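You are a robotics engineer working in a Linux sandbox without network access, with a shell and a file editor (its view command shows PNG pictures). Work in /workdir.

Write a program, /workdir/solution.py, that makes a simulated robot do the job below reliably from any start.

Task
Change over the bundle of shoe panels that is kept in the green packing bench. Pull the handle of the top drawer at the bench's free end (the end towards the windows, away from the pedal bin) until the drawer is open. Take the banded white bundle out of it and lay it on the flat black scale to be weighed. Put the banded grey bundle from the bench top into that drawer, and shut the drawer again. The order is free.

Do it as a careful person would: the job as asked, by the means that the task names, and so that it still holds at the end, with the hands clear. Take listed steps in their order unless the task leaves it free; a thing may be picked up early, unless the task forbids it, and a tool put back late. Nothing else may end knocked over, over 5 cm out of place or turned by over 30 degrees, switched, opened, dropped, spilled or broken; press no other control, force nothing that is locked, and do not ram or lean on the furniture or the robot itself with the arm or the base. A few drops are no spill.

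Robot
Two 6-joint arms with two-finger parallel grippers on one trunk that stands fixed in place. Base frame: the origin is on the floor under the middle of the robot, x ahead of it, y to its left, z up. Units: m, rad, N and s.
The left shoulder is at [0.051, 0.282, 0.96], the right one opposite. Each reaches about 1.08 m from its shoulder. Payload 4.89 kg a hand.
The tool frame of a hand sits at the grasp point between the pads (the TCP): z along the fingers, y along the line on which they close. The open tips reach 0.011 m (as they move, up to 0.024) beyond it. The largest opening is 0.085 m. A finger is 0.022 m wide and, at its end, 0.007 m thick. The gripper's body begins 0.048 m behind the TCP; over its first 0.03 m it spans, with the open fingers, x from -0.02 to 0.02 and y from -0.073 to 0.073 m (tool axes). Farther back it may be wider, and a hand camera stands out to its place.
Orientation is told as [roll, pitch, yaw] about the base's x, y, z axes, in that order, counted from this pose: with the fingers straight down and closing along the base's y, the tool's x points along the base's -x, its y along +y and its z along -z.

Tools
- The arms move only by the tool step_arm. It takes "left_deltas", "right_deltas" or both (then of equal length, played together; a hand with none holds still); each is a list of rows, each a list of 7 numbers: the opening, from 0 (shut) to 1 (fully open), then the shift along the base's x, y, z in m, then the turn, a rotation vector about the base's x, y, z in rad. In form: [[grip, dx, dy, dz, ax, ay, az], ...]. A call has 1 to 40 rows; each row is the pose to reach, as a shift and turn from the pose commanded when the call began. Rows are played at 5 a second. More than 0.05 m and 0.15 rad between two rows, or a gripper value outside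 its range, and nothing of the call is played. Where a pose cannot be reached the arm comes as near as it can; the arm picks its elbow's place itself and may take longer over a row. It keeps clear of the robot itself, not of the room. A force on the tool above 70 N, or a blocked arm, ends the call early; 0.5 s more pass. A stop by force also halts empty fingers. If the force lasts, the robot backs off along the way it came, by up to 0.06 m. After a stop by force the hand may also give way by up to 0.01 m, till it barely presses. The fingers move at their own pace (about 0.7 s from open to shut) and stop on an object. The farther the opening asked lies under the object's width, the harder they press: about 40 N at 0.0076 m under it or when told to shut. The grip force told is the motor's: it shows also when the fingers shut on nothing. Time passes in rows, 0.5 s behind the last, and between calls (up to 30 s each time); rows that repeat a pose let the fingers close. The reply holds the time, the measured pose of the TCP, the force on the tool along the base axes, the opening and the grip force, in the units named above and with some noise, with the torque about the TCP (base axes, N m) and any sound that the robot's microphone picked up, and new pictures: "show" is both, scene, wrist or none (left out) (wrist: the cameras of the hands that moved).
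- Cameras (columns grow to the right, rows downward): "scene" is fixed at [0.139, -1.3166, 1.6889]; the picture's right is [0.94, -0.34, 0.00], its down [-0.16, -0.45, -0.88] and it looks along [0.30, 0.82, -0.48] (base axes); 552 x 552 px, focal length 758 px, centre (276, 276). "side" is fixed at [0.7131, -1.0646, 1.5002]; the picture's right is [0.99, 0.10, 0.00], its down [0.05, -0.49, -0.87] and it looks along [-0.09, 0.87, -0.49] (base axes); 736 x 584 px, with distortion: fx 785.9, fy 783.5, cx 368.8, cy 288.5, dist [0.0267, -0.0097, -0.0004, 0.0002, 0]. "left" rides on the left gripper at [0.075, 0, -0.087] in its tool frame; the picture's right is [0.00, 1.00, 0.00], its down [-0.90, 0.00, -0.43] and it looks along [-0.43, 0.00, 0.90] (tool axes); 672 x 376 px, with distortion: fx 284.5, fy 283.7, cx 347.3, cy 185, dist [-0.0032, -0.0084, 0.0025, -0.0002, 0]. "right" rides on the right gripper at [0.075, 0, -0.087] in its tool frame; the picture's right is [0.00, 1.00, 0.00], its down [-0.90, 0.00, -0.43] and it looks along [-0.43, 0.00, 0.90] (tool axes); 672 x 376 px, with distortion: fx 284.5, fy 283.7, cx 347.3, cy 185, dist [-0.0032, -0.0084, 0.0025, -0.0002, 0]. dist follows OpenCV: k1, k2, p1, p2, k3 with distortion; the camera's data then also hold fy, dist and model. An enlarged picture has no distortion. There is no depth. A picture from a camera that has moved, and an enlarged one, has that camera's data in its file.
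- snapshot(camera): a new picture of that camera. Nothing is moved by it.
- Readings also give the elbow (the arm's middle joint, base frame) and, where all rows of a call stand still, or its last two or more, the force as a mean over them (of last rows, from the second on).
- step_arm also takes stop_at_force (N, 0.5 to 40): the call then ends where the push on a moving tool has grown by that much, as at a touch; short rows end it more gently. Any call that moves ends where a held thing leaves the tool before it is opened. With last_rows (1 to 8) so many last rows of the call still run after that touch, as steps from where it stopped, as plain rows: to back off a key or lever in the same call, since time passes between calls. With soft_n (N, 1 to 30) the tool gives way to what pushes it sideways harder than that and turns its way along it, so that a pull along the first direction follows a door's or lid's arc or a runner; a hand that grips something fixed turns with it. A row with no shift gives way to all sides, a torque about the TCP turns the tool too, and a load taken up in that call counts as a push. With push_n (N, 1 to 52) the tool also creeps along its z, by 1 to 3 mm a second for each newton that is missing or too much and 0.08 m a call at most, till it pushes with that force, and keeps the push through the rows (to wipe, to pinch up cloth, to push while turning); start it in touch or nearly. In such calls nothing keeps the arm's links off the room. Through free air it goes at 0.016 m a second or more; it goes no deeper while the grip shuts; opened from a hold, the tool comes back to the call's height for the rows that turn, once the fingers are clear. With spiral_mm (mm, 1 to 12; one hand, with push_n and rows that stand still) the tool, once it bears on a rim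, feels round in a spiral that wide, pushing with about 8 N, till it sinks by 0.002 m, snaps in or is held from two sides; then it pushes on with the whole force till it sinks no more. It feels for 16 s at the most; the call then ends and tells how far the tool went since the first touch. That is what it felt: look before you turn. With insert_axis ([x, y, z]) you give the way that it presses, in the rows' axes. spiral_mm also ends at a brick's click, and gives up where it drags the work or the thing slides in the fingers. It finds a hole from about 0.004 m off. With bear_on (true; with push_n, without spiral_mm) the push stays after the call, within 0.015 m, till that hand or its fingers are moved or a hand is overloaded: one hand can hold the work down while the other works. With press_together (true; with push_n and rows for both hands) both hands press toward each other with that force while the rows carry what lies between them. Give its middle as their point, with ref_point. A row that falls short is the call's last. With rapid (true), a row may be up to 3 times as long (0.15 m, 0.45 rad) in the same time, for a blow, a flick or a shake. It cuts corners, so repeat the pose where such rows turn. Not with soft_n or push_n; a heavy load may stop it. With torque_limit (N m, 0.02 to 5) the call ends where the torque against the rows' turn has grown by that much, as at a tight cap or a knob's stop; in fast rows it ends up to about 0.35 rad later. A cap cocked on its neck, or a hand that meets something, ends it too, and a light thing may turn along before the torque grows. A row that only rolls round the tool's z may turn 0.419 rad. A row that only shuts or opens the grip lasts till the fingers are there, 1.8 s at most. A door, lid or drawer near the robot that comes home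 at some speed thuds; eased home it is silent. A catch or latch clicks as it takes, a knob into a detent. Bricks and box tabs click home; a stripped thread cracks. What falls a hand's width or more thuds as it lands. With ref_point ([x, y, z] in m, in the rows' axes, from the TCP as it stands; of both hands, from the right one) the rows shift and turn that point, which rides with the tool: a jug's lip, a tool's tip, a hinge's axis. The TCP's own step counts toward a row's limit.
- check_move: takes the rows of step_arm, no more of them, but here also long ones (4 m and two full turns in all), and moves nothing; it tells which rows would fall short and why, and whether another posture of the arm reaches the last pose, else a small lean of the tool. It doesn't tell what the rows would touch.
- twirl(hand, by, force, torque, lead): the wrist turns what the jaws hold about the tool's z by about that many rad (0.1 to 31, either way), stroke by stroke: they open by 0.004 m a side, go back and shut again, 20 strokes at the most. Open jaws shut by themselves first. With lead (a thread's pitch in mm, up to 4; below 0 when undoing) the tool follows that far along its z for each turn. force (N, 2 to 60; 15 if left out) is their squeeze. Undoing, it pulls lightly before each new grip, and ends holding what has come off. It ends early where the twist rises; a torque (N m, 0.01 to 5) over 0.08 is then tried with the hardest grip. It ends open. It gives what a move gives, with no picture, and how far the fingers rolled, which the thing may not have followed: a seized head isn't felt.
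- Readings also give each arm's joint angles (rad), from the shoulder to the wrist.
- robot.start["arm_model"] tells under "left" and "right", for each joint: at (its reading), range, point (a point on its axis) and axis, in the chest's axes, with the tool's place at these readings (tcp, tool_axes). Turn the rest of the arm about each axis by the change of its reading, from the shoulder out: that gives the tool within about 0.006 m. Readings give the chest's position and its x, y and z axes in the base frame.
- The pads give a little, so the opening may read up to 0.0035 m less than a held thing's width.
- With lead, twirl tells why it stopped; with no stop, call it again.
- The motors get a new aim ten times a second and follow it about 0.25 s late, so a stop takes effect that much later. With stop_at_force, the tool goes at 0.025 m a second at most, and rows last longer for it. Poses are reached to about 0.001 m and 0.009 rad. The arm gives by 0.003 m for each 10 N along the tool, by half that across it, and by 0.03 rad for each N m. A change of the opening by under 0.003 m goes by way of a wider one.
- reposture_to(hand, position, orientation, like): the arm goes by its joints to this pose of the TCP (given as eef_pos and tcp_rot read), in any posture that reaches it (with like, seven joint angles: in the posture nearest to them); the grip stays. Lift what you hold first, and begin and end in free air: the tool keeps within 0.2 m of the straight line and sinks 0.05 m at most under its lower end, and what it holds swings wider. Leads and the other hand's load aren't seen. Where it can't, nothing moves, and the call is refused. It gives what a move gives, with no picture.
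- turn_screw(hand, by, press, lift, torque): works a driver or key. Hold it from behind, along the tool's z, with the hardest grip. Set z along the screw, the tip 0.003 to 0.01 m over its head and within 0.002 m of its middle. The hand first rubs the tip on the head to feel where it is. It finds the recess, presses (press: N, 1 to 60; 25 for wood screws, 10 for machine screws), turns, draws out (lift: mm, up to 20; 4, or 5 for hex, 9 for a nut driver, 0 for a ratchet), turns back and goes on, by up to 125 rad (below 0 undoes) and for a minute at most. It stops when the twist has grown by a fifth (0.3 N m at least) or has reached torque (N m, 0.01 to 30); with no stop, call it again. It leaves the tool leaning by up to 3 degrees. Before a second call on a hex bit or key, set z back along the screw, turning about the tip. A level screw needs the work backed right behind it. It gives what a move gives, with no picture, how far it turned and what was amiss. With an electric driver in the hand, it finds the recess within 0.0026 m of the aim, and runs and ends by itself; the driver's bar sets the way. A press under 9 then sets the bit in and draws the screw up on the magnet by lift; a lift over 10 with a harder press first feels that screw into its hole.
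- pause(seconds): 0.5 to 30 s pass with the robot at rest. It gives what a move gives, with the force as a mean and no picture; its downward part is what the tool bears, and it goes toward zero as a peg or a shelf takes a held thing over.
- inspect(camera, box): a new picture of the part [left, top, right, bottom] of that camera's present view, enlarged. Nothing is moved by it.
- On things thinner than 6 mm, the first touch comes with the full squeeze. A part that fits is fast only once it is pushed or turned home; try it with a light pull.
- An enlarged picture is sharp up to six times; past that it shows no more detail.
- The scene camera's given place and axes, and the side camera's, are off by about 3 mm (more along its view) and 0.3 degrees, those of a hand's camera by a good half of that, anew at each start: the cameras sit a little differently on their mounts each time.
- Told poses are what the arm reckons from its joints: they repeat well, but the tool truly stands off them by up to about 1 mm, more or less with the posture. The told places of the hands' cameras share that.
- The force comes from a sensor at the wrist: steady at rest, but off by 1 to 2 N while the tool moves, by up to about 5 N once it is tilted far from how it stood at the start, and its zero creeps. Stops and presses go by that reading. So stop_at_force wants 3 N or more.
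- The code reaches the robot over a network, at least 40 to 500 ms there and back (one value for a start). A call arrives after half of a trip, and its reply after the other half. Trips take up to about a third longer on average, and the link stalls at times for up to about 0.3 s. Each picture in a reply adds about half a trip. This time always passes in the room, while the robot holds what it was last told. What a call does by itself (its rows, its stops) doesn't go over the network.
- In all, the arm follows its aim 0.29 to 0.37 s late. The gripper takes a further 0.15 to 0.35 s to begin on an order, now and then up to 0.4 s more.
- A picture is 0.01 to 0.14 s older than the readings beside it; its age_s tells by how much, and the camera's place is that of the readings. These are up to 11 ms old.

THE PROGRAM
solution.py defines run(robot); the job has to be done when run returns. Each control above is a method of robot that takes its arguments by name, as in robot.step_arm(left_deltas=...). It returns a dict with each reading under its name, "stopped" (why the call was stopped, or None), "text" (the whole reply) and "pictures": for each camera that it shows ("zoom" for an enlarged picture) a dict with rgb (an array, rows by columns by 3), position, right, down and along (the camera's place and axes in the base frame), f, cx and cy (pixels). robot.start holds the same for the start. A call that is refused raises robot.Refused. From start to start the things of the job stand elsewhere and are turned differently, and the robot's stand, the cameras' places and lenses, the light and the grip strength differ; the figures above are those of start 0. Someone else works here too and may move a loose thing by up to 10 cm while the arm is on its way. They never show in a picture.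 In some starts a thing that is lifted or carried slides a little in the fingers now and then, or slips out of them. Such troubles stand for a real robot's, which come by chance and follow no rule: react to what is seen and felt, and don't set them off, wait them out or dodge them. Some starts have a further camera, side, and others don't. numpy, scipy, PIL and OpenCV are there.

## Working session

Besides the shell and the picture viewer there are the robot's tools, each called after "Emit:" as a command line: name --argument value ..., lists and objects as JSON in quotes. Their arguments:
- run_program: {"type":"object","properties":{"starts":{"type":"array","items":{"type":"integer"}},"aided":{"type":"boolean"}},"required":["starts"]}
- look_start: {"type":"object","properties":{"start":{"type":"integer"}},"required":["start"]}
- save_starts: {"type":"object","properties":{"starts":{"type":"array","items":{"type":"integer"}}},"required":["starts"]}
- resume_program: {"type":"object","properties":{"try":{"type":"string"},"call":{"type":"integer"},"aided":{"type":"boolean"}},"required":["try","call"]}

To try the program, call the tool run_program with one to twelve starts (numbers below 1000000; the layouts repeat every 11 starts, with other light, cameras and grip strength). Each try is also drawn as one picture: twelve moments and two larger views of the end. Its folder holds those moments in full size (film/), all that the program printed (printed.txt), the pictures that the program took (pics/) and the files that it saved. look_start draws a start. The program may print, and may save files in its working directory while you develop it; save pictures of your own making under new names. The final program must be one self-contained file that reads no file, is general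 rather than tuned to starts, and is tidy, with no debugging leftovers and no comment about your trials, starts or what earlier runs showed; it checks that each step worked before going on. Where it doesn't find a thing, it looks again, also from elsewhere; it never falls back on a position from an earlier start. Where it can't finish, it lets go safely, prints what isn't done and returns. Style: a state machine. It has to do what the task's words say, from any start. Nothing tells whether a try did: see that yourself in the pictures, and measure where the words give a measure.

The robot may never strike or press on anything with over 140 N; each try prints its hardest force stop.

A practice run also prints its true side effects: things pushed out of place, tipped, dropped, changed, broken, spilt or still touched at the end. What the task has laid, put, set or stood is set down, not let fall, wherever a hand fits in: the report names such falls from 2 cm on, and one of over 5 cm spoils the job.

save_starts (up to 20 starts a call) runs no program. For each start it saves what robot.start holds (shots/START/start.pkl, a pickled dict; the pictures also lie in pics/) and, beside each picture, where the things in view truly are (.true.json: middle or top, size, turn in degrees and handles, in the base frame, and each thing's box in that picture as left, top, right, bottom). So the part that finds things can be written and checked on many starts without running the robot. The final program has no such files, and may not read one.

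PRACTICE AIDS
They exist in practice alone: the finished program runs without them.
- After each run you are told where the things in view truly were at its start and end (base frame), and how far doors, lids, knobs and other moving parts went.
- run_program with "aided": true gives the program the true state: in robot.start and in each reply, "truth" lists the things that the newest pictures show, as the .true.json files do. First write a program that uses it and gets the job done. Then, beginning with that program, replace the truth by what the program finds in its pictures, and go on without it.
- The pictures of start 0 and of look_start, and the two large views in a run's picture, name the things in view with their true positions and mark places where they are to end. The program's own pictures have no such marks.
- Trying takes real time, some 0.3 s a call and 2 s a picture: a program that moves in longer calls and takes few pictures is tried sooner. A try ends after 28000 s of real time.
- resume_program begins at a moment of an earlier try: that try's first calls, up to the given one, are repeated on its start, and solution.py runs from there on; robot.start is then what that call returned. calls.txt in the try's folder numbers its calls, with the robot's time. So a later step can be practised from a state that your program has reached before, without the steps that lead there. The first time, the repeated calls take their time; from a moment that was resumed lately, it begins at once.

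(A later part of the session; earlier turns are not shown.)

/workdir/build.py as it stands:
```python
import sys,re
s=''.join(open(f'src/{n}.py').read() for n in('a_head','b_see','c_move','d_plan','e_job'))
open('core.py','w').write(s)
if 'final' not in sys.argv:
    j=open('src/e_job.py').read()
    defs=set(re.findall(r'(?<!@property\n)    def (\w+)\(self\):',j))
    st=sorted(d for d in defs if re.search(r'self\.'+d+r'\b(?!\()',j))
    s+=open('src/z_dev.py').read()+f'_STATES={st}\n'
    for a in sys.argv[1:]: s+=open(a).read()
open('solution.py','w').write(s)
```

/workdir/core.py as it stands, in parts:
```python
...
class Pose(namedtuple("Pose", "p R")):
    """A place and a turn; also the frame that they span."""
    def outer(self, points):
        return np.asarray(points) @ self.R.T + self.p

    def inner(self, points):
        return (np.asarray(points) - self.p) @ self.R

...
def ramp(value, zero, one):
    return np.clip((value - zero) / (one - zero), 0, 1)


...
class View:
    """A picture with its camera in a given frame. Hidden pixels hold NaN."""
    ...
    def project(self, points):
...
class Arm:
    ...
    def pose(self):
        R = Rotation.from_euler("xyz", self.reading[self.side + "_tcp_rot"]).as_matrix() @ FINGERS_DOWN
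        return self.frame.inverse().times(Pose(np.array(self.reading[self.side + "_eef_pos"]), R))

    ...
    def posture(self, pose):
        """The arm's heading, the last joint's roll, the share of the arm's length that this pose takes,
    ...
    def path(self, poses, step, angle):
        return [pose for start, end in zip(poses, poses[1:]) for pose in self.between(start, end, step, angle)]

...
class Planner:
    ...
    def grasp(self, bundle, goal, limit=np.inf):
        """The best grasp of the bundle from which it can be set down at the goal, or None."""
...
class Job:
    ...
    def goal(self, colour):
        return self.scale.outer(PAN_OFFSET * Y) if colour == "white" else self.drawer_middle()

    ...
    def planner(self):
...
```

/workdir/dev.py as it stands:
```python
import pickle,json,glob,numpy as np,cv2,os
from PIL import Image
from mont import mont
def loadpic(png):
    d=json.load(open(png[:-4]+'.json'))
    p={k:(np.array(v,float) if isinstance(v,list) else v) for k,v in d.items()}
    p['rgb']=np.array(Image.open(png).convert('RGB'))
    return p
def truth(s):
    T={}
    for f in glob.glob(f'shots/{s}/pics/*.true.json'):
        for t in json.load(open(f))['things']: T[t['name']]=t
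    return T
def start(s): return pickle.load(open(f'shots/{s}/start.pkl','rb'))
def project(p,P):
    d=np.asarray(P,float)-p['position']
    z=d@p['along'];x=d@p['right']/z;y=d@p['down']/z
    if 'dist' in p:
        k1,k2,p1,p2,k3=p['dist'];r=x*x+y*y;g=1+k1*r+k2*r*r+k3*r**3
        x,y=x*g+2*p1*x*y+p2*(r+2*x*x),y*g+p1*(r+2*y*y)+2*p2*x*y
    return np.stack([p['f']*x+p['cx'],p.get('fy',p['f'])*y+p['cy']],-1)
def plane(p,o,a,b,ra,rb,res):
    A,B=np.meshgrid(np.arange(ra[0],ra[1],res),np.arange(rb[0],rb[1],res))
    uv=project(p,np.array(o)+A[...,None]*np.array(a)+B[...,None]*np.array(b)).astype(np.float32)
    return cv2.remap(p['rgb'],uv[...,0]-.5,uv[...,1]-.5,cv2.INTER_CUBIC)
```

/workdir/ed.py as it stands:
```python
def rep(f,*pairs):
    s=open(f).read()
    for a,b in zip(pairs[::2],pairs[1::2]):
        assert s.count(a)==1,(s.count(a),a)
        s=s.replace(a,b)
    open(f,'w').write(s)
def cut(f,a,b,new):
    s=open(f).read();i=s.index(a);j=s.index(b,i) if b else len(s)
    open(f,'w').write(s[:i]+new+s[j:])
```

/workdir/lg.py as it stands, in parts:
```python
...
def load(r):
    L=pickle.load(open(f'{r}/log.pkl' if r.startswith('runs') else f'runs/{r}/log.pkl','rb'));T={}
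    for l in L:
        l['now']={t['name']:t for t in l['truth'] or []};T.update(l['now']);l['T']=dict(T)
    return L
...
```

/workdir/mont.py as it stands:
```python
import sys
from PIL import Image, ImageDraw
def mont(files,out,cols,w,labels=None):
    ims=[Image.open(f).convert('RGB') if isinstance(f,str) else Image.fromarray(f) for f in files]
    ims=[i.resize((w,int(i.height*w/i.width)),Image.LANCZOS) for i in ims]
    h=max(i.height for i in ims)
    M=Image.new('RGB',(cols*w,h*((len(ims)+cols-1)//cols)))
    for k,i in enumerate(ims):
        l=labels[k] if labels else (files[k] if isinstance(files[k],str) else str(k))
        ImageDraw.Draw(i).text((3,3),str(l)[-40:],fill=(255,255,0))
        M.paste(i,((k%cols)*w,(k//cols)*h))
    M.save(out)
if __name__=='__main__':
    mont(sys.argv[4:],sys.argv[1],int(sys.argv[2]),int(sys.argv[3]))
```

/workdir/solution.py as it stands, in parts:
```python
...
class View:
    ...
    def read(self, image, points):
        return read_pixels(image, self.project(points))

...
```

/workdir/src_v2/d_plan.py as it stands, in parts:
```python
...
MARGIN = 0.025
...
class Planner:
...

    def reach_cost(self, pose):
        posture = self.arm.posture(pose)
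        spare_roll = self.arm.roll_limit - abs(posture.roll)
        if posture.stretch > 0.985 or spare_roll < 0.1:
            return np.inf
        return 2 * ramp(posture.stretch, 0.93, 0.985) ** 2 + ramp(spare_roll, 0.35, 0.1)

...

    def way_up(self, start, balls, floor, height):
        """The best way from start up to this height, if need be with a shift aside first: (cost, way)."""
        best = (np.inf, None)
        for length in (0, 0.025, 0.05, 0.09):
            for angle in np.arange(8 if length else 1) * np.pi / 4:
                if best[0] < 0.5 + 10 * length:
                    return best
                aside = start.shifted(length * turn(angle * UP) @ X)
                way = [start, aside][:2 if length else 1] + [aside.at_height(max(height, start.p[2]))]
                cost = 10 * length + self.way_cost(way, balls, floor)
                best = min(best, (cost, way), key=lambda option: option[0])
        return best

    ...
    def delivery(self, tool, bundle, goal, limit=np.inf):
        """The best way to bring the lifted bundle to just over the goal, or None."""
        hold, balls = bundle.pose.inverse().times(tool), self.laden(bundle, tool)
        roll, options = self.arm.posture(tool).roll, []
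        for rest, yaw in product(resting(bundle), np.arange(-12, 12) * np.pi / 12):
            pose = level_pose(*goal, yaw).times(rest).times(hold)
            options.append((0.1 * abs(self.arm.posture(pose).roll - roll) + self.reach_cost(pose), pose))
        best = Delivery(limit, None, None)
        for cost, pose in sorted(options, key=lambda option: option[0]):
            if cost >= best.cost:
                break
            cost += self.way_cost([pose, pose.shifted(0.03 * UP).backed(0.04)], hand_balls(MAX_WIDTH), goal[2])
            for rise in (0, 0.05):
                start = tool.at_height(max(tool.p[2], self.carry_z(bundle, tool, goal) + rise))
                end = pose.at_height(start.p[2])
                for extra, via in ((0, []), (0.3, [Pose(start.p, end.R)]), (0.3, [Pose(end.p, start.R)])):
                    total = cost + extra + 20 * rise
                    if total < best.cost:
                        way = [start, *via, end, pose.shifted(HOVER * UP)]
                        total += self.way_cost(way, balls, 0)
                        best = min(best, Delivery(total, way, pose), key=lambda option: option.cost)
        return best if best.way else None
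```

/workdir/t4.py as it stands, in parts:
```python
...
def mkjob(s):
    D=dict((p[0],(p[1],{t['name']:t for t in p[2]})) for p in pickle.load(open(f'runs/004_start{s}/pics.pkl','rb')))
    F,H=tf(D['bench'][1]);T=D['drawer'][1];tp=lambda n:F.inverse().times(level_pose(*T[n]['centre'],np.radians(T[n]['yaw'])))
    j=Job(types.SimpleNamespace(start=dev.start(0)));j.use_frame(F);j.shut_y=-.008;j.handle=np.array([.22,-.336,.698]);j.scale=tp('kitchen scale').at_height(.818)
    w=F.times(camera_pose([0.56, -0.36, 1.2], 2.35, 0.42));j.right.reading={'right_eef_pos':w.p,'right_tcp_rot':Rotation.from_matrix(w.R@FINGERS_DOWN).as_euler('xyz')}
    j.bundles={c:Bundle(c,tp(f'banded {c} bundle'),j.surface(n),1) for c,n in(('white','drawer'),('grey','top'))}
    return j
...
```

```bash
cd /workdir && cat src/z_dev.py hook_drop.py lg.py lp.py ed.py t5.py
```

```text
import pickle as _pk, time as _tm, traceback as _tb
_run = run
class _Proxy:
    def __init__(s, r):
        s.r = r; s.start = r.start; s.Refused = r.Refused; s.log = []; s.state = ''; s.f = open('log.txt', 'w'); s.n = 0; s.job = None; s.t = _tm.process_time(); s.T = {}
    def __getattr__(s, name):
        def call(**kw):
            cpu = _tm.process_time() - s.t
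            r = getattr(s.r, name)(**kw); s.n += 1; j = s.job; F = j.left.frame
            line = f'{s.n} {s.state} {name}' + (f' cpu={cpu:.1f}' if cpu > .5 else '')
            if name == 'step_arm':
                h = 'left' if 'left_deltas' in kw else 'right'
                line += f" {h[0]} t={r['clock']} p={F.inner(r[h+'_eef_pos']).round(3).tolist()} F={r[h+'_wrist_force']} w={r[h+'_width']} {r.get('heard','')} {(r['stopped'] or '')[:75]}"
                if r.get('heard') or (r['stopped'] and 'as was asked' not in r['stopped']): print(line)
            if name == 'check_move': line += r['text'][:90]
            if name == 'snapshot':
                line += ' ' + kw['camera'] + f' #{len(s.log)}'
                s.log.append(dict(n=s.n, state=s.state, cam=kw['camera'], pic=r['pictures'][kw['camera']], truth=r.get('truth'), frame=tuple(F), left=tuple(j.left.pose), right=tuple(j.right.pose), lw=j.left.width, rw=j.right.width, todo=list(j.to_do), hold=j.hold and tuple(j.hold)))
                for t in r.get('truth') or []:
                    if 'bundle' in t['name'] or t['name'] == 'kitchen scale':
                        d = f" | {t['name'].split()[1]} {F.inner(t['centre']).round(3).tolist()} y{t['yaw']+45} t{t['tilt']}"
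                        if s.T.get(t['name']) != d: line += d
                        s.T[t['name']] = d
            s.f.write(line + '\n'); s.f.flush(); s.t = _tm.process_time()
            return r
        return call
def run(robot):
    P = _Proxy(robot); seq = []
    init = Job.__init__
    def _init(self, r): init(self, r); P.job = self
    Job.__init__ = _init
    import functools
    def wrap(name):
        f = getattr(Job, name)
        @functools.wraps(f)
        def g(self):
            P.state = name; seq.append(name)
            out = (_HOOK(self, name, f) if '_HOOK' in globals() else f(self))
            if name in ('find_bundle', 'reach_bundle') and self.to_do and self.bundles.get(self.to_do[0]):
                b = self.bundles[self.to_do[0]]
                P.f.write(f"   est {b.colour} {b.surface.name} {b.pose.p.round(3).tolist()} y{np.degrees(np.arctan2(-b.pose.R[0,1], b.pose.R[1,1])):.0f} t{np.degrees(np.arccos(min(1,b.pose.R[2,2]))):.0f} s={b.score:.2f}" + (f" cost={self.grasp.cost:.1f} z={self.grasp.pose.R[:,2].round(2)} x={self.grasp.pose.R[:,0].round(2)} at={b.pose.inner(self.grasp.pose.p).round(3)}" if name == 'reach_bundle' and self.grasp else '') + '\n')
            return out
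        setattr(Job, name, g)
    for name in _STATES: wrap(name)
    try: _run(P)
    finally:
        _pk.dump(P.log, open('log.pkl', 'wb')); print(len(seq), 'states', {k: v for k, v in Counter(seq).items() if k in ('reach_bundle', 'grip_bundle', 'lift_bundle', 'grip_handle', 'find_bundle', 'carry_bundle','drag_bundle')})
_done=set()
def _HOOK(job,name,f):
    if name=='carry_bundle' and job.colour not in _done:
        _done.add(job.colour);r=np.random.default_rng(int(1e4*job.robot.start['left_eef_pos'][0])+len(_done));a=job.left;mode=r.integers(3)
        d=job.planner().delivery(a.pose,job.bundle,job.grasp.goal);way=a.path([a.pose]+d.way,.02,.12)
        if mode==0:
            job.carry([a.pose.at_height(.92),Pose(np.array([.22,-.14,.92]),a.pose.R)],.1);ax=job.bundle.pose.R[:,1]
            p=min((Pose(a.pose.p,turn(s*1.1*ax)@a.pose.R) for s in(1,-1)),key=lambda p:-p.R[0,2]);a.move([p],.1)
        else: a.move(way[:int(len(way)*r.uniform(.35,.9))],.1)
        a.set_width(.085);a.set_width(0);job.carry([a.pose],.1);print('drop',job.colour,mode,a.pose.p.round(2))
        if mode==0: a.move([Pose(a.pose.p+.05*UP,d.way[0].R)])
        return job.withdraw
    return f(job)
from core import *
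import pickle,glob,time
from mont import mont
np.set_printoptions(precision=3,suppress=True,linewidth=200)
def load(r):
    L=pickle.load(open(f'{r}/log.pkl' if r.startswith('runs') else f'runs/{r}/log.pkl','rb'));T={}
    for l in L:
        l['now']={t['name']:t for t in l['truth'] or []};T.update(l['now']);l['T']=dict(T)
    return L
def view(l):
    v=View(l['pic'],Pose(*l['frame']));v.hide(Pose(*l['left']),hand_balls(l['lw']))
    if l['cam']=='right': v.hide(Pose(*l['right']),hand_balls(l['rw']))
    return v
def tpose(l,n):
    t=l['T'].get(n) or l['T'].get(f'banded {n} bundle')
    return t and Pose(*l['frame']).inverse().times(level_pose(*t['centre'],np.radians(t['yaw'])))
def yaw(p): return round(float(np.degrees(np.arctan2(-p.R[0,1],p.R[1,1]))))
def draw(v,pose,colour,im=None,col=(255,0,0)):
    im=v.picture['rgb'].copy() if im is None else im
    px=np.int32(v.project(pose.outer(bundle_corners(colour))).round());n=len(px)//2
    cv2.polylines(im,[px[:n],cv2.convexHull(px)],True,col,1);return im
import sys,pickle
from mont import mont
# lp.py cols width run:idx,idx ...
ims=[];lab=[]
for a in sys.argv[3:]:
    r,ii=a.split(':');L=pickle.load(open(f'runs/{r}/log.pkl','rb'))
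    for i in map(int,ii.split(',')): ims.append(L[i]['pic']['rgb']);lab.append(f"{r} #{i} {L[i]['state']}")
mont(ims,'v/a.png',int(sys.argv[1]),int(sys.argv[2]),lab)
def rep(f,*pairs):
    s=open(f).read()
    for a,b in zip(pairs[::2],pairs[1::2]):
        assert s.count(a)==1,(s.count(a),a)
        s=s.replace(a,b)
    open(f,'w').write(s)
def cut(f,a,b,new):
    s=open(f).read();i=s.index(a);j=s.index(b,i) if b else len(s)
    open(f,'w').write(s[:i]+new+s[j:])
from t4 import *
import sys
from multiprocessing import Pool
def desc(j,b,g): return g and (round(float(g.cost),1),'lean',round(float(g.pose.R[2,0]),2),'roll',round(float(g.pose.R[2,1]),2),b.pose.inner(g.pose.p)[1:].round(3).tolist(),len(g.way_in),len(g.way_out))
def nominal(s):
    j=mkjob(s);o=f'{s%11}'
    for c in('white','grey'):
        j.to_do=[c];t=time.process_time();b=j.bundles[c];g=j.planner().grasp(b,j.goal(j.colour))
        o+=f'  {c} {time.process_time()-t:.1f}s {desc(j,b,g)}'
        j.bundles[c]=b._replace(pose=level_pose(*j.goal(j.colour)+.024*UP,1.9))
    return o
if __name__=='__main__':
    with Pool() as P: print('\n'.join(P.map(nominal,range(22,33))))
```

```bash
cd /workdir && cp -r src src_v2 && python3 build.py && time python3 t5.py
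```

```text
0  white 5.0s (5.9, 'lean', -0.29, 'roll', 0.15, [-0.02, 0.006], 2, 3)  grey 0.5s (0.0, 'lean', 0.0, 'roll', 0.0, [-0.006, 0.0], 2, 2)
1  white 26.1s (5.7, 'lean', 0.56, 'roll', 0.0, [-0.035, 0.004], 2, 3)  grey 0.5s (0.0, 'lean', 0.0, 'roll', 0.0, [-0.006, 0.0], 2, 2)
2  white 0.8s (0.7, 'lean', -0.15, 'roll', -0.0, [-0.02, 0.004], 2, 2)  grey 0.5s (0.0, 'lean', 0.0, 'roll', 0.0, [-0.006, 0.0], 2, 2)
3  white 3.8s (2.0, 'lean', 0.56, 'roll', 0.0, [-0.006, 0.004], 2, 3)  grey 0.4s (0.0, 'lean', 0.0, 'roll', 0.0, [-0.006, 0.0], 2, 2)
4  white 0.7s (0.3, 'lean', 0.3, 'roll', 0.0, [-0.006, 0.004], 2, 2)  grey 0.5s (0.0, 'lean', 0.0, 'roll', 0.0, [-0.006, 0.0], 2, 2)
5  white 1.5s (0.5, 'lean', 0.3, 'roll', 0.0, [-0.006, 0.004], 2, 2)  grey 0.5s (0.0, 'lean', 0.0, 'roll', 0.0, [-0.006, 0.0], 2, 2)
6  white 0.8s (1.4, 'lean', 0.56, 'roll', 0.0, [-0.006, 0.004], 2, 3)  grey 0.5s (0.0, 'lean', 0.0, 'roll', 0.0, [-0.006, 0.0], 2, 2)
7  white 0.9s (0.8, 'lean', 0.3, 'roll', 0.0, [-0.006, 0.004], 2, 2)  grey 0.4s (0.0, 'lean', 0.0, 'roll', 0.0, [-0.006, 0.0], 2, 2)
8  white 0.9s (0.1, 'lean', 0.15, 'roll', -0.0, [-0.006, 0.004], 2, 2)  grey 0.5s (0.0, 'lean', 0.0, 'roll', 0.0, [-0.006, 0.0], 2, 2)
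9  white 1.0s (1.4, 'lean', -0.29, 'roll', 0.15, [-0.006, 0.006], 2, 2)  grey 0.4s (0.0, 'lean', 0.0, 'roll', 0.0, [-0.006, 0.0], 2, 2)
10  white 8.4s (7.1, 'lean', 0.28, 'roll', 0.3, [-0.02, 0.008], 3, 3)  grey 0.5s (0.0, 'lean', 0.0, 'roll', 0.0, [-0.006, 0.0], 2, 2)
real	0m35.046s
user	0m56.010s
sys	0m0.189s
```

```bash
cd /workdir && cat > t12.py <<'E'
from t4 import *
import cProfile,pstats
j=mkjob(23);j.to_do=['white'];b=j.bundles['white']
pr=cProfile.Profile();pr.enable();g=j.planner().grasp(b,j.goal('white'));pr.disable()
pstats.Stats(pr).sort_stats('cumtime').print_stats(16)
E
python3 t12.py | tail -24
```

```text
         36760265 function calls (36719631 primitive calls) in 38.961 seconds

   Ordered by: cumulative time
   List reduced from 174 to 16 due to restriction <16>

   ncalls  tottime  percall  cumtime  percall filename:lineno(function)
        1    0.006    0.006   39.031   39.031 /workdir/core.py:736(grasp)
     5284    1.945    0.000   38.611    0.007 /workdir/core.py:680(way_cost)
      300    0.102    0.000   36.888    0.123 /workdir/core.py:697(way_up)
   132675    4.629    0.000   21.862    0.000 /workdir/core.py:513(posture)
   911146    8.202    0.000    8.202    0.000 {method 'reduce' of 'numpy.ufunc' objects}
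159015/118389    0.051    0.000    7.287    0.000 {built-in method builtins.max}
    45910    0.026    0.000    7.246    0.000 /workdir/core.py:683(<genexpr>)
    40698    0.112    0.000    7.232    0.000 /workdir/core.py:673(reach_cost)
   742685    0.528    0.000    6.379    0.000 /workdir/core.py:72(norm)
     5284    0.026    0.000    5.362    0.001 /workdir/core.py:541(path)
     7806    0.606    0.000    5.336    0.001 /workdir/core.py:532(between)
    65516    0.035    0.000    5.221    0.000 {method 'max' of 'numpy.ndarray' objects}
```

```bash
cd /workdir && python3 - <<'E'
from ed import *
cut('src/d_plan.py','    def reach_cost(self, pose):','    def way_up(','''    def reach_cost(self, posture):
        spare_roll = self.arm.roll_limit - abs(posture.roll)
        if posture.stretch > 0.985 or spare_roll < 0.1:
            return np.inf
        return 2 * ramp(posture.stretch, 0.93, 0.985) ** 2 + ramp(spare_roll, 0.35, 0.1)

    def gaps(self, balls, floor):
        """For each row of balls, its gap to the boxes that rise above floor, up to the margin."""
        gaps = np.full(len(balls), MARGIN)
        for solid in self.boxes:
            if solid.pose.p[2] + solid.half[2] > floor + 0.003:
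                beyond = abs(solid.pose.inner(balls[..., :3])).T - solid.half[:, None, None]
                outside = np.sqrt(sum(np.maximum(beyond, 0) ** 2))
                inside = np.minimum(np.maximum(np.maximum(beyond[0], beyond[1]), beyond[2]), 0)
                gaps = np.minimum(gaps, (outside + inside - balls[..., 3].T).min(0))
        return gaps

    def way_cost(self, way, balls, floor):
        """The cost of a way for these balls on the tool and for the wrist."""
        poses = way[:1] + self.arm.path(way, 0.015, 0.12)
        gaps = self.gaps(np.array([np.hstack([pose.outer(balls[:, :3]), balls[:, 3:]]) for pose in poses]), floor)
        if gaps.min() <= 0:
            return np.inf
        postures = [self.arm.posture(pose) for pose in poses]
        gaps = np.minimum(gaps, self.gaps(np.array([posture.balls for posture in postures]), floor))
        tight = ramp(gaps, MARGIN, 0) ** 3
        return max(map(self.reach_cost, postures)) + 6 * tight.max() + 0.3 * tight.sum() if gaps.min() > 0 else np.inf

''')
rep('src/d_plan.py','''            options.append((0.1 * abs(self.arm.posture(pose).roll - roll) + self.reach_cost(pose), pose))
''','''            posture = self.arm.posture(pose)
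            options.append((0.1 * abs(posture.roll - roll) + self.reach_cost(posture), pose))
''')
E
python3 build.py && time python3 t5.py && python3 t12.py | tail -22
```

```text
0  white 2.2s (5.9, 'lean', -0.29, 'roll', 0.15, [-0.02, 0.006], 2, 3)  grey 0.4s (0.0, 'lean', 0.0, 'roll', 0.0, [-0.006, 0.0], 2, 2)
1  white 11.3s (5.7, 'lean', 0.56, 'roll', 0.0, [-0.035, 0.004], 2, 3)  grey 0.4s (0.0, 'lean', 0.0, 'roll', 0.0, [-0.006, 0.0], 2, 2)
2  white 0.8s (0.7, 'lean', -0.15, 'roll', -0.0, [-0.02, 0.004], 2, 2)  grey 0.4s (0.0, 'lean', 0.0, 'roll', 0.0, [-0.006, 0.0], 2, 2)
3  white 1.9s (2.0, 'lean', 0.56, 'roll', 0.0, [-0.006, 0.004], 2, 3)  grey 0.4s (0.0, 'lean', 0.0, 'roll', 0.0, [-0.006, 0.0], 2, 2)
4  white 0.7s (0.3, 'lean', 0.3, 'roll', 0.0, [-0.006, 0.004], 2, 2)  grey 0.4s (0.0, 'lean', 0.0, 'roll', 0.0, [-0.006, 0.0], 2, 2)
5  white 1.2s (0.5, 'lean', 0.3, 'roll', 0.0, [-0.006, 0.004], 2, 2)  grey 0.4s (0.0, 'lean', 0.0, 'roll', 0.0, [-0.006, 0.0], 2, 2)
6  white 0.5s (1.4, 'lean', 0.56, 'roll', 0.0, [-0.006, 0.004], 2, 3)  grey 0.4s (0.0, 'lean', 0.0, 'roll', 0.0, [-0.006, 0.0], 2, 2)
7  white 0.7s (0.8, 'lean', 0.3, 'roll', 0.0, [-0.006, 0.004], 2, 2)  grey 0.4s (0.0, 'lean', 0.0, 'roll', 0.0, [-0.006, 0.0], 2, 2)
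8  white 0.8s (0.1, 'lean', 0.15, 'roll', -0.0, [-0.006, 0.004], 2, 2)  grey 0.4s (0.0, 'lean', 0.0, 'roll', 0.0, [-0.006, 0.0], 2, 2)
9  white 0.9s (1.4, 'lean', -0.29, 'roll', 0.15, [-0.006, 0.006], 2, 2)  grey 0.4s (0.0, 'lean', 0.0, 'roll', 0.0, [-0.006, 0.0], 2, 2)
10  white 8.4s (7.1, 'lean', 0.28, 'roll', 0.3, [-0.02, 0.008], 3, 3)  grey 0.4s (0.0, 'lean', 0.0, 'roll', 0.0, [-0.006, 0.0], 2, 2)
   Ordered by: cumulative time
   List reduced from 176 to 16 due to restriction <16>

   ncalls  tottime  percall  cumtime  percall filename:lineno(function)
        1    0.004    0.004   16.009   16.009 /workdir/core.py:740(grasp)
     5284    0.199    0.000   15.707    0.003 /workdir/core.py:690(way_cost)
      300    0.068    0.000   14.661    0.049 /workdir/core.py:701(way_up)
    44957    1.559    0.000    7.340    0.000 /workdir/core.py:513(posture)
     7407    2.468    0.000    4.877    0.001 /workdir/core.py:679(gaps)
     5284    0.020    0.000    4.818    0.001 /workdir/core.py:541(path)
     7806    0.573    0.000    4.797    0.001 /workdir/core.py:532(between)
   133959    1.541    0.000    1.557    0.000 /workdir/core.py:50(inner)
      150    0.004    0.000    1.492    0.010 /workdir/core.py:714(way_off)
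   179981    0.432    0.000    1.414    0.000 /workdir/core.py:76(unit)
   240703    0.169    0.000    1.324    0.000 /workdir/core.py:72(norm)
     7806    0.251    0.000    0.794    0.000 /workdir/core.py:84(turn_between)


real	0m20.458s
user	0m34.062s
sys	0m0.082s
```

Emit:
run_program --starts '[135,137,138,133,142]' --aided true

```text
start 135: the program ran to its end; ended at 161 s after 65 calls; force stops 0; side effects: none; picture: runs/011_start135/film.png
truly, at the start (base frame, m): left top drawer middle [0.866, 0.173, 0.664], slid to 0.0 (shut 0.0, open 0.33); kitchen scale pan top [0.918, 0.112, 0.818], turned -45.0 degrees; banded grey bundle middle [0.691, 0.157, 0.829], turned -110.0 degrees
truly, at the end (base frame, m): left top drawer middle [0.866, 0.173, 0.664], slid to 0.0 (shut 0.0, open 0.33); banded white bundle middle [0.916, 0.112, 0.842], turned -55.0 degrees; kitchen scale pan top [0.918, 0.112, 0.818], turned -45.0 degrees; banded grey bundle middle [0.87, 0.173, 0.661], turned -126.0 degrees; kitchen scale tare button middle [0.883, -0.001, 0.819], slid to -0.0 (shut 0.0, open 0.002); kitchen scale middle [0.905, 0.099, 0.809], turned -45.0 degrees; open plastic bag middle [1.068, -0.04, 0.824]; left cupboard door middle [0.757, 0.063, 0.341], turned to 0.0 degrees (shut 0.0, open 105.0); rubber band middle [1.088, 0.141, 0.801]
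truly, parts that move: left top drawer slides from 0 (shut) to 330 (open) mm: 0 at the start, 0 to 328.3 on the way, 0 at the end; kitchen scale tare button slides from 0 (shut) to 2 (open) mm: -0 at the start, -0 to -0 on the way, -0 at the end; left cupboard door turns from 0 (shut) to 105 (open) degrees: 0 at the start, 0 to 0 on the way, 0 at the end; middle top drawer slides from 0 (shut) to 330 (open) mm: 0 at the start, 0 to 0 on the way, 0 at the end
61 push_drawer step_arm r t=155.2 p=[0.231, -0.016, 0.702] F=[-0.4, 0.9, -2.0] w=0.0096 thud stopped in row 22 (right hand): the force on the tool changed by as much as
Done: the white bundle is on the scale, the grey one is in the drawer, and the drawer is shut.
33 states {'grip_handle': 2, 'find_bundle': 4, 'reach_bundle': 2, 'grip_bundle': 2, 'lift_bundle': 2, 'carry_bundle': 2}

start 137: the program ran to its end; ended at 150 s after 64 calls; force stops 0; side effects: none; picture: runs/011_start137/film.png
truly, at the start (base frame, m): left top drawer middle [0.831, 0.138, 0.664], slid to 0.0 (shut 0.0, open 0.33); kitchen scale pan top [0.882, 0.076, 0.818], turned -45.0 degrees; banded grey bundle middle [0.688, 0.135, 0.829], turned -29.0 degrees; kitchen scale tare button middle [0.848, -0.036, 0.819], slid to -0.0 (shut 0.0, open 0.002)
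truly, at the end (base frame, m): left top drawer middle [0.831, 0.138, 0.664], slid to -0.0 (shut 0.0, open 0.33); banded white bundle middle [0.883, 0.077, 0.842], turned -163.0 degrees; kitchen scale pan top [0.882, 0.076, 0.818], turned -45.0 degrees; banded grey bundle middle [0.835, 0.139, 0.661], turned -45.0 degrees; kitchen scale tare button middle [0.848, -0.036, 0.819], slid to -0.0 (shut 0.0, open 0.002); kitchen scale middle [0.87, 0.063, 0.809], turned -45.0 degrees; open plastic bag middle [1.032, -0.075, 0.824]; left cupboard door middle [0.721, 0.027, 0.341], turned to 0.0 degrees (shut 0.0, open 105.0); rubber band middle [1.053, 0.105, 0.801]
truly, parts that move: left top drawer slides from 0 (shut) to 330 (open) mm: 0 at the start, 0 to 328.2 on the way, -0 at the end; kitchen scale tare button slides from 0 (shut) to 2 (open) mm: -0 at the start, -0 to -0 on the way, -0 at the end; left cupboard door turns from 0 (shut) to 105 (open) degrees: 0 at the start, 0 to 0 on the way, 0 at the end; middle top drawer slides from 0 (shut) to 330 (open) mm: 0 at the start, 0 to 0 on the way, 0 at the end
60 push_drawer step_arm r t=145.0 p=[0.23, -0.014, 0.699] F=[-4.2, 1.8, 0.5] w=0.0096 thud stopped in row 22 (right hand): the force on the tool changed by as much as
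Done: the white bundle is on the scale, the grey one is in the drawer, and the drawer is shut.
33 states {'grip_handle': 2, 'find_bundle': 4, 'reach_bundle': 2, 'grip_bundle': 2, 'lift_bundle': 2, 'carry_bundle': 2}

start 138: the program ran to its end; ended at 187 s after 74 calls; force stops 0; side effects: none; picture: runs/011_start138/film.png
truly, at the start (base frame, m): left top drawer middle [0.796, 0.173, 0.664], slid to 0.0 (shut 0.0, open 0.33); kitchen scale pan top [0.847, 0.112, 0.818], turned -45.0 degrees; banded grey bundle middle [0.613, 0.191, 0.829], turned -83.0 degrees; kitchen scale tare button middle [0.812, -0.001, 0.819], slid to -0.0 (shut 0.0, open 0.002); kitchen scale middle [0.834, 0.099, 0.809], turned -45.0 degrees
truly, at the end (base frame, m): left top drawer middle [0.796, 0.173, 0.664], slid to 0.0 (shut 0.0, open 0.33); banded white bundle middle [0.841, 0.104, 0.842], turned -35.0 degrees; kitchen scale pan top [0.847, 0.112, 0.818], turned -45.0 degrees; banded grey bundle middle [0.8, 0.165, 0.661], turned -119.0 degrees; kitchen scale tare button middle [0.812, -0.001, 0.819], slid to -0.0 (shut 0.0, open 0.002); kitchen scale middle [0.834, 0.099, 0.809], turned -45.0 degrees; open plastic bag middle [0.997, -0.04, 0.824]; left cupboard door middle [0.686, 0.063, 0.341], turned to 0.0 degrees (shut 0.0, open 105.0); rubber band middle [1.018, 0.141, 0.801]
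truly, parts that move: left top drawer slides from 0 (shut) to 330 (open) mm: 0 at the start, 0 to 327.8 on the way, 0 at the end; kitchen scale tare button slides from 0 (shut) to 2 (open) mm: -0 at the start, -0 to -0 on the way, -0 at the end; left cupboard door turns from 0 (shut) to 105 (open) degrees: 0 at the start, 0 to 0 on the way, 0 at the end; middle top drawer slides from 0 (shut) to 330 (open) mm: 0 at the start, 0 to 0 on the way, 0 at the end
Done: the white bundle is on the scale, the grey one is in the drawer, and the drawer is shut.
38 states {'grip_handle': 2, 'find_bundle': 5, 'reach_bundle': 3, 'grip_bundle': 2, 'lift_bundle': 2, 'carry_bundle': 2}

start 133: the program ran to its end; ended at 186 s after 72 calls; force stops 0; side effects: none; picture: runs/011_start133/film.png
truly, at the start (base frame, m): left top drawer middle [0.831, 0.208, 0.664], slid to 0.0 (shut 0.0, open 0.33); kitchen scale pan top [0.883, 0.147, 0.818], turned -45.0 degrees; banded grey bundle middle [0.748, 0.323, 0.829], turned -163.0 degrees
truly, at the end (base frame, m): left top drawer middle [0.831, 0.208, 0.664], slid to 0.0 (shut 0.0, open 0.33); banded white bundle middle [0.882, 0.139, 0.842], turned 171.0 degrees; kitchen scale pan top [0.883, 0.147, 0.818], turned -45.0 degrees; banded grey bundle middle [0.838, 0.211, 0.661], turned 170.0 degrees; kitchen scale tare button middle [0.848, 0.034, 0.819], slid to -0.0 (shut 0.0, open 0.002); kitchen scale middle [0.87, 0.134, 0.809], turned -45.0 degrees; open plastic bag middle [1.032, -0.005, 0.824]; left cupboard door middle [0.721, 0.098, 0.341], turned to 0.0 degrees (shut 0.0, open 105.0); rubber band middle [1.053, 0.176, 0.801]
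truly, parts that move: left top drawer slides from 0 (shut) to 330 (open) mm: 0 at the start, 0 to 328.8 on the way, 0 at the end; kitchen scale tare button slides from 0 (shut) to 2 (open) mm: -0 at the start, -0 to -0 on the way, -0 at the end; left cupboard door turns from 0 (shut) to 105 (open) degrees: 0 at the start, 0 to 0 on the way, 0 at the end; middle top drawer slides from 0 (shut) to 330 (open) mm: 0 at the start, 0 to 0 on the way, 0 at the end
Done: the white bundle is on the scale, the grey one is in the drawer, and the drawer is shut.
38 states {'grip_handle': 2, 'find_bundle': 5, 'reach_bundle': 3, 'grip_bundle': 2, 'lift_bundle': 2, 'carry_bundle': 2}

start 142: the program ran to its end; ended at 201 s after 75 calls; force stops 0; side effects: none; picture: runs/011_start142/film.png
truly, at the start (base frame, m): left top drawer middle [0.902, 0.138, 0.664], slid to 0.0 (shut 0.0, open 0.33); kitchen scale pan top [0.953, 0.076, 0.818], turned -45.0 degrees; banded grey bundle middle [0.771, 0.157, 0.829], turned 106.0 degrees
truly, at the end (base frame, m): left top drawer middle [0.902, 0.138, 0.664], slid to 0.0 (shut 0.0, open 0.33); banded white bundle middle [0.954, 0.071, 0.842], turned -108.0 degrees; kitchen scale pan top [0.953, 0.076, 0.818], turned -45.0 degrees; banded grey bundle middle [0.908, 0.136, 0.661], turned 91.0 degrees; kitchen scale tare button middle [0.919, -0.036, 0.819], slid to -0.0 (shut 0.0, open 0.002); kitchen scale middle [0.94, 0.063, 0.809], turned -45.0 degrees; open plastic bag middle [1.103, -0.075, 0.824]; left cupboard door middle [0.792, 0.027, 0.341], turned to 0.0 degrees (shut 0.0, open 105.0); rubber band middle [1.124, 0.105, 0.801]
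truly, parts that move: left top drawer slides from 0 (shut) to 330 (open) mm: 0 at the start, 0 to 329.6 on the way, 0 at the end; kitchen scale tare button slides from 0 (shut) to 2 (open) mm: -0 at the start, -0 to -0 on the way, -0 at the end; left cupboard door turns from 0 (shut) to 105 (open) degrees: 0 at the start, 0 to 0 on the way, 0 at the end; middle top drawer slides from 0 (shut) to 330 (open) mm: 0 at the start, 0 to 0 on the way, 0 at the end
22 grip_bundle step_arm l t=64.4 p=[0.281, -0.114, 0.667] F=[-6.5, 3.9, 19.5] w=0.0479  stopped in row 3 (left hand): the held thing left the tool; the commanded p
Done: the white bundle is on the scale, the grey one is in the drawer, and the drawer is shut.
42 states {'grip_handle': 2, 'find_bundle': 5, 'reach_bundle': 3, 'grip_bundle': 3, 'lift_bundle': 3, 'carry_bundle': 3}
```

```bash
cd /workdir && sed -n 14,62p runs/011_start142/log.txt | cut -c1-230; python3 - <<'E'
import pickle
L=pickle.load(open('runs/011_start142/log.pkl','rb'))
print([(i,l['n'],l['state'],l['cam']) for i,l in enumerate(L)])
E
```

```text
14 take_watch step_arm r t=31.2 p=[0.241, -0.382, 0.719] F=[1.4, -1.1, 0.5] w=0.0851  
15 take_watch step_arm r t=37.5 p=[0.484, -0.282, 1.165] F=[-0.1, -1.0, 0.1] w=0.0851  
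16 find_bundle step_arm l t=39.9 p=[0.21, -0.183, 0.994] F=[-0.2, 0.0, 0.3] w=0.0851  
17 find_bundle snapshot left #2 | white [0.279, -0.109, 0.656] y57.0 t0
   est white drawer [0.281, -0.111, 0.656] y58 t0 s=0.82
18 reach_bundle step_arm cpu=8.9 l t=53.6 p=[0.261, -0.113, 0.96] F=[-0.7, 0.1, -0.1] w=0.0851  
19 reach_bundle step_arm l t=58.6 p=[0.286, -0.114, 0.726] F=[0.2, 0.1, 0.0] w=0.0851  
20 reach_bundle snapshot left #3
   est white drawer [0.277, -0.11, 0.656] y58 t0 s=0.87 cost=1.5 z=[ 0.  0. -1.] x=[-0.85  0.53  0.  ] at=[-0.    -0.006  0.01 ]
21 grip_bundle step_arm l t=62.6 p=[0.282, -0.114, 0.667] F=[0.0, 0.2, 0.3] w=0.0851  
22 grip_bundle step_arm l t=64.4 p=[0.281, -0.114, 0.667] F=[-6.5, 3.9, 19.5] w=0.0479  stopped in row 3 (left hand): the held thing left the tool; the commanded p
23 lift_bundle step_arm l t=66.1 p=[0.282, -0.114, 0.695] F=[0.3, 0.6, -1.0] w=0.0468  
24 carry_bundle step_arm l t=68.5 p=[0.224, -0.142, 0.697] F=[-0.5, 0.0, -0.9] w=0.0473  
25 set_bundle_down step_arm l t=72.2 p=[0.225, -0.142, 0.667] F=[-0.4, 0.3, 1.1] w=0.0473  stopped in row 15 (left hand): the force on the tool changed by as much as 
26 withdraw step_arm l t=74.2 p=[0.225, -0.142, 0.667] F=[-0.8, 0.3, 0.3] w=0.0848  
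27 withdraw step_arm l t=76.5 p=[0.224, -0.143, 0.727] F=[0.1, 0.2, 0.0] w=0.0848  
28 withdraw step_arm l t=79.7 p=[0.224, -0.142, 0.96] F=[-0.4, -0.1, -0.2] w=0.0848  
29 find_bundle step_arm l t=84.3 p=[0.181, -0.183, 0.993] F=[0.0, 0.7, 0.1] w=0.0848  
30 find_bundle snapshot left #4 | white [0.22, -0.14, 0.656] y58.0 t0
   est white drawer [0.222, -0.142, 0.656] y59 t0 s=0.85
31 reach_bundle step_arm cpu=3.8 l t=91.0 p=[0.204, -0.117, 0.96] F=[-0.5, 1.2, 0.3] w=0.0848  
32 reach_bundle step_arm l t=96.6 p=[0.239, -0.153, 0.72] F=[-0.9, 1.5, 0.2] w=0.0848  
33 reach_bundle snapshot left #5
   est white drawer [0.222, -0.141, 0.656] y59 t0 s=0.80 cost=2.6 z=[-0.25  0.15 -0.96] x=[ 0.82 -0.5  -0.3 ] at=[-0.    -0.02   0.004]
34 grip_bundle step_arm l t=100.6 p=[0.239, -0.151, 0.66] F=[-0.6, 1.2, 0.5] w=0.0848  
35 grip_bundle step_arm l t=103.4 p=[0.239, -0.151, 0.662] F=[-0.3, 2.0, 4.5] w=0.0448  
36 lift_bundle step_arm l t=108.6 p=[0.221, -0.133, 0.874] F=[-0.3, 1.9, -1.4] w=0.0448  
37 carry_bundle snapshot right #6 | white [0.201, -0.121, 0.869] y57.0 t1
38 carry_bundle step_arm l t=114.6 p=[0.28, 0.165, 0.878] F=[0.2, -0.1, -0.6] w=0.0448  
39 carry_bundle snapshot right #7 | white [0.3, 0.175, 0.872] y-63.0 t1
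40 set_bundle_down step_arm l t=118.6 p=[0.28, 0.165, 0.848] F=[0.2, -0.3, 1.0] w=0.0448  stopped in row 16 (left hand): the force on the tool changed by as much as 
41 withdraw step_arm l t=120.6 p=[0.28, 0.165, 0.848] F=[0.7, -0.1, 0.5] w=0.0851  
42 withdraw step_arm l t=123.0 p=[0.263, 0.155, 0.908] F=[0.6, 0.0, 0.3] w=0.0851  
43 withdraw step_arm l t=124.5 p=[0.263, 0.156, 0.96] F=[0.4, -0.2, 0.0] w=0.0851  
44 find_bundle step_arm l t=127.3 p=[0.104, -0.009, 1.13] F=[0.3, 0.8, 0.1] w=0.0851  
45 find_bundle snapshot left #8 | white [0.3, 0.175, 0.842] y-63.0 t0
   est white scale [0.303, 0.175, 0.842] y-62 t0 s=0.70
46 find_bundle step_arm cpu=1.4 l t=130.1 p=[0.1, 0.03, 1.13] F=[-0.1, 0.9, 0.5] w=0.0851  
47 find_bundle snapshot left #9
   est grey top [0.114, 0.105, 0.829] y153 t0 s=0.84
48 reach_bundle step_arm cpu=0.5 l t=132.8 p=[0.116, 0.111, 0.959] F=[-0.4, 0.1, 0.0] w=0.0851  
49 reach_bundle step_arm l t=135.0 p=[0.117, 0.11, 0.889] F=[-0.1, 0.4, 0.4] w=0.0851  
50 reach_bundle snapshot left #10
   est grey top [0.113, 0.104, 0.829] y153 t0 s=0.84 cost=0.0 z=[ 0.  0. -1.] x=[-0.46 -0.89  0.  ] at=[ 0.    -0.006  0.   ]
51 grip_bundle step_arm l t=139.0 p=[0.115, 0.109, 0.829] F=[-0.5, 0.0, 0.4] w=0.0851  
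52 grip_bundle step_arm l t=141.6 p=[0.116, 0.108, 0.831] F=[-0.4, 0.9, 5.0] w=0.0476  
53 lift_bundle step_arm l t=143.8 p=[0.116, 0.11, 0.875] F=[-0.6, 0.4, -1.6] w=0.0476  
54 carry_bundle step_arm l t=149.8 p=[0.224, -0.135, 0.693] F=[-0.6, 0.3, -0.8] w=0.0473  
55 set_bundle_down step_arm l t=153.4 p=[0.224, -0.136, 0.663] F=[-0.1, 0.4, 1.3] w=0.0473  stopped in row 15 (left hand): the force on the tool changed by as much as 
[(0, 2, 'find_bench', 'left'), (1, 5, 'find_handle', 'right'), (2, 17, 'find_bundle', 'left'), (3, 20, 'reach_bundle', 'left'), (4, 30, 'find_bundle', 'left'), (5, 33, 'reach_bundle', 'left'), (6, 37, 'carry_bundle', 'right'), (7, 39, 'carry_bundle', 'right'), (8, 45, 'find_bundle', 'left'), (9, 47, 'find_bundle', 'left'), (10, 50, 'reach_bundle', 'left'), (11, 60, 'find_bundle', 'left'), (12, 62, 'check_scale', 'left'), (13, 65, 'return_to_handle', 'right'), (14, 75, 'check_drawer', 'right')]
```

```bash
cd /workdir && for r in runs/011_start* runs/009_start*; do echo $r $(grep -h "lift_bundle step_arm" $r/log.txt | grep -o "w=[0-9.]*" | tr '\n' ' ') '|' $(grep -h "grip_bundle step_arm" $r/log.txt | grep -v "w=0.08" | grep -o "F=[^]]*]" | tr '\n' ' '); done; grep -c "held thing" runs/*/log.txt | grep -v ":0"; python3 - <<'E'
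import pickle,cv2,numpy as np
from lg import *
L=load('011_start142')
print([t for t in L[6]['truth'] if 'bundle' in t['name']])
ims=[]
for i in (6,7):
    l=L[i];v=View(l['pic'],Pose(*l['frame']));c=v.project(np.array(l['left'][0])).astype(int)
    im=cv2.copyMakeBorder(l['pic']['rgb'],80,80,80,80,0)[c[1]:c[1]+160,c[0]:c[0]+160]
    ims.append(cv2.resize(im,None,fx=3.5,fy=3.5,interpolation=cv2.INTER_CUBIC))
cv2.imwrite('v/a.png',np.hstack(ims)[...,::-1])
E
```

```text
runs/011_start133 w=0.0425 w=0.0475 | F=[0.0, 0.8, -1.3] F=[0.1, 0.6, 5.2]
runs/011_start135 w=0.05 w=0.048 | F=[-0.8, 0.4, 3.2] F=[-2.2, 1.2, 4.2]
runs/011_start137 w=0.0475 w=0.0475 | F=[-1.3, 3.5, 6.4] F=[1.8, 0.0, 3.6]
runs/011_start138 w=0.0488 w=0.0456 | F=[-0.7, 0.8, 5.5] F=[1.3, -0.8, 1.6]
runs/011_start142 w=0.0468 w=0.0448 w=0.0476 | F=[-6.5, 3.9, 19.5] F=[-0.3, 2.0, 4.5] F=[-0.4, 0.9, 5.0]
runs/009_start120 w=0.0445 w=0.0488 w=0.0477 | F=[-1.9, 1.0, 6.7] F=[0.0, 0.1, 8.2] F=[-2.9, 0.1, 6.1]
runs/009_start121 w=0.0531 w=0.0481 | F=[-3.8, -0.5, 10.8] F=[-0.7, 1.0, 6.1]
runs/009_start122 w=0.044 w=0.0467 | F=[-1.0, -0.5, 3.5] F=[-0.9, -0.2, 4.9]
runs/009_start123 w=0.0479 w=0.0487 | F=[-1.0, 0.7, 3.2] F=[-0.6, 0.4, 3.5]
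runs/009_start124 w=0.0553 w=0.05 | F=[-1.8, 0.6, 3.9] F=[-1.9, 0.8, 3.9]
runs/009_start125 w=0.0484 w=0.0468 | F=[0.1, -1.0, 0.2] F=[-1.2, -0.2, 6.1]
runs/009_start126 w=0.0507 w=0.0487 | F=[0.4, -0.5, 7.7] F=[-0.4, 0.9, 5.5]
runs/009_start127 w=0.0476 w=0.0465 | F=[-0.2, 0.6, 4.0] F=[-2.6, 0.3, 9.2]
runs/009_start128 w=0.0504 w=0.0488 | F=[-3.9, -1.2, 7.6] F=[-0.8, -0.4, 5.6]
runs/009_start129 w=0.0492 w=0.0481 | F=[-0.1, 3.7, 4.6] F=[-2.5, 1.7, 3.8]
runs/006_start34/log.txt:1
runs/011_start142/log.txt:1
[{'name': 'banded white bundle', 'centre': [0.675, -0.069, 0.869], 'size': [0.076, 0.141, 0.048], 'yaw': 12.0, 'tilt': 1, 'foot_top_z': [0.844, 0.893]}, {'name': 'banded grey bundle', 'centre': [0.771, 0.157, 0.829], 'size': [0.076, 0.141, 0.058], 'yaw': 106.0, 'tilt': 0, 'foot_top_z': [0.8, 0.858]}]
```

View /workdir/v/a.png

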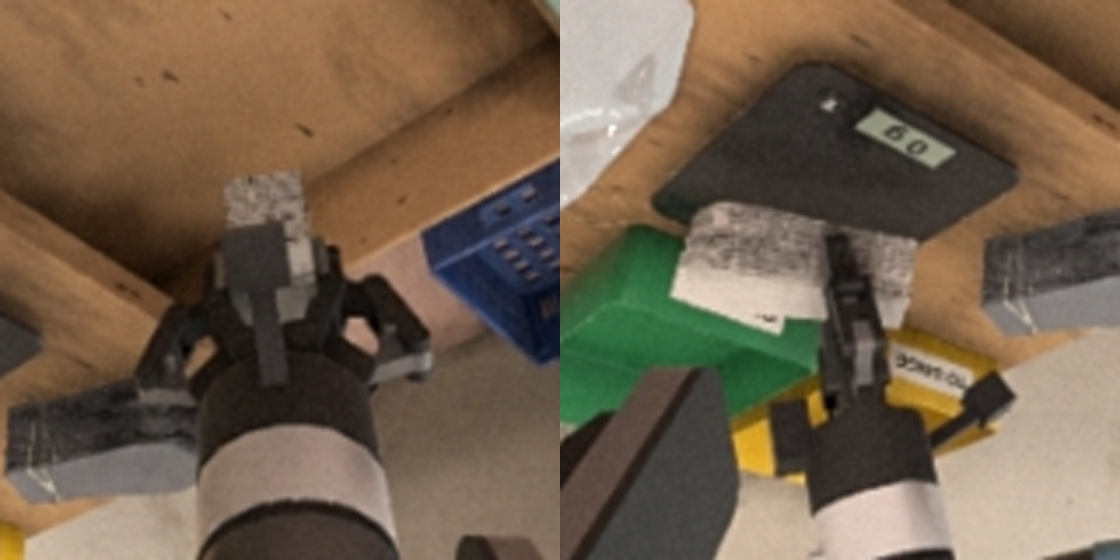

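```bash
cd /workdir && python3 lp.py 2 672 011_start142:3,5,8,10
```

```text
(no output)
```

View /workdir/v/a.png

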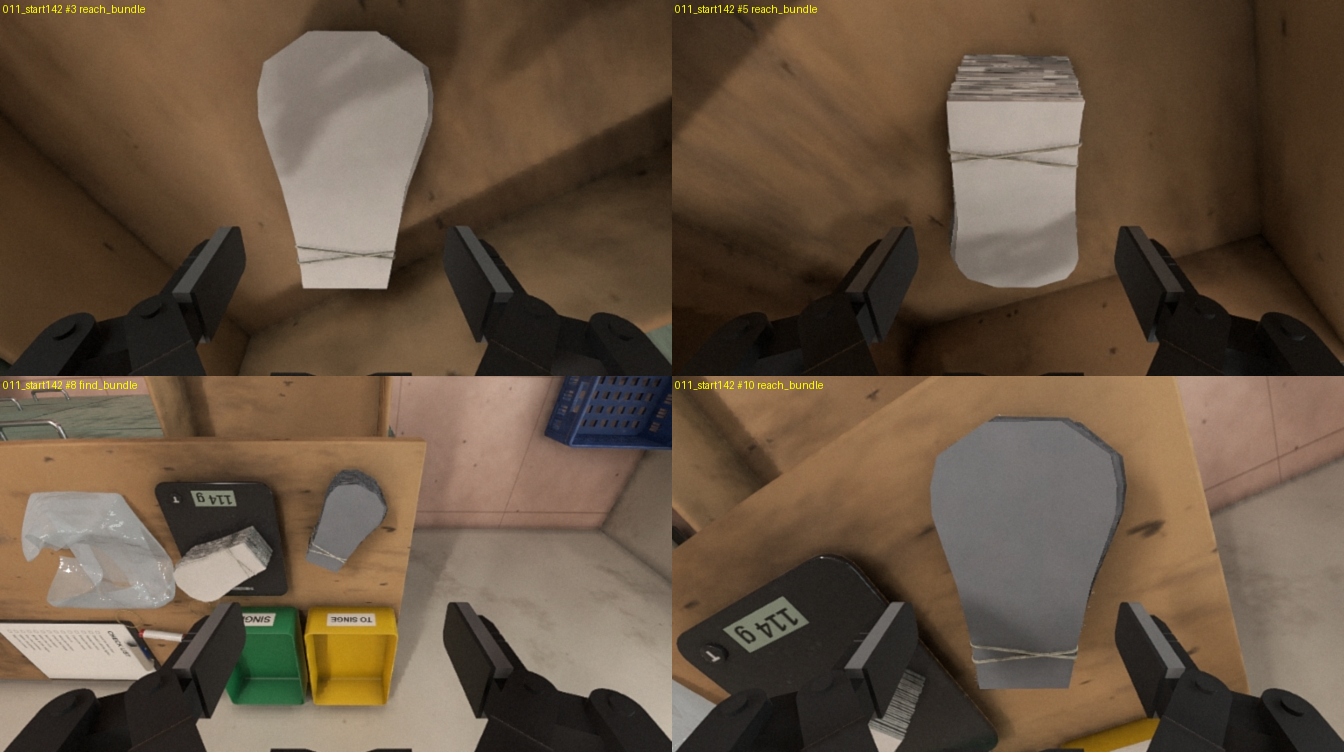

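```bash
cd /workdir && python3 build.py hook_drop.py && python3 -c "import ast;ast.parse(open('solution.py').read())" && echo ok
```

```text
ok
```

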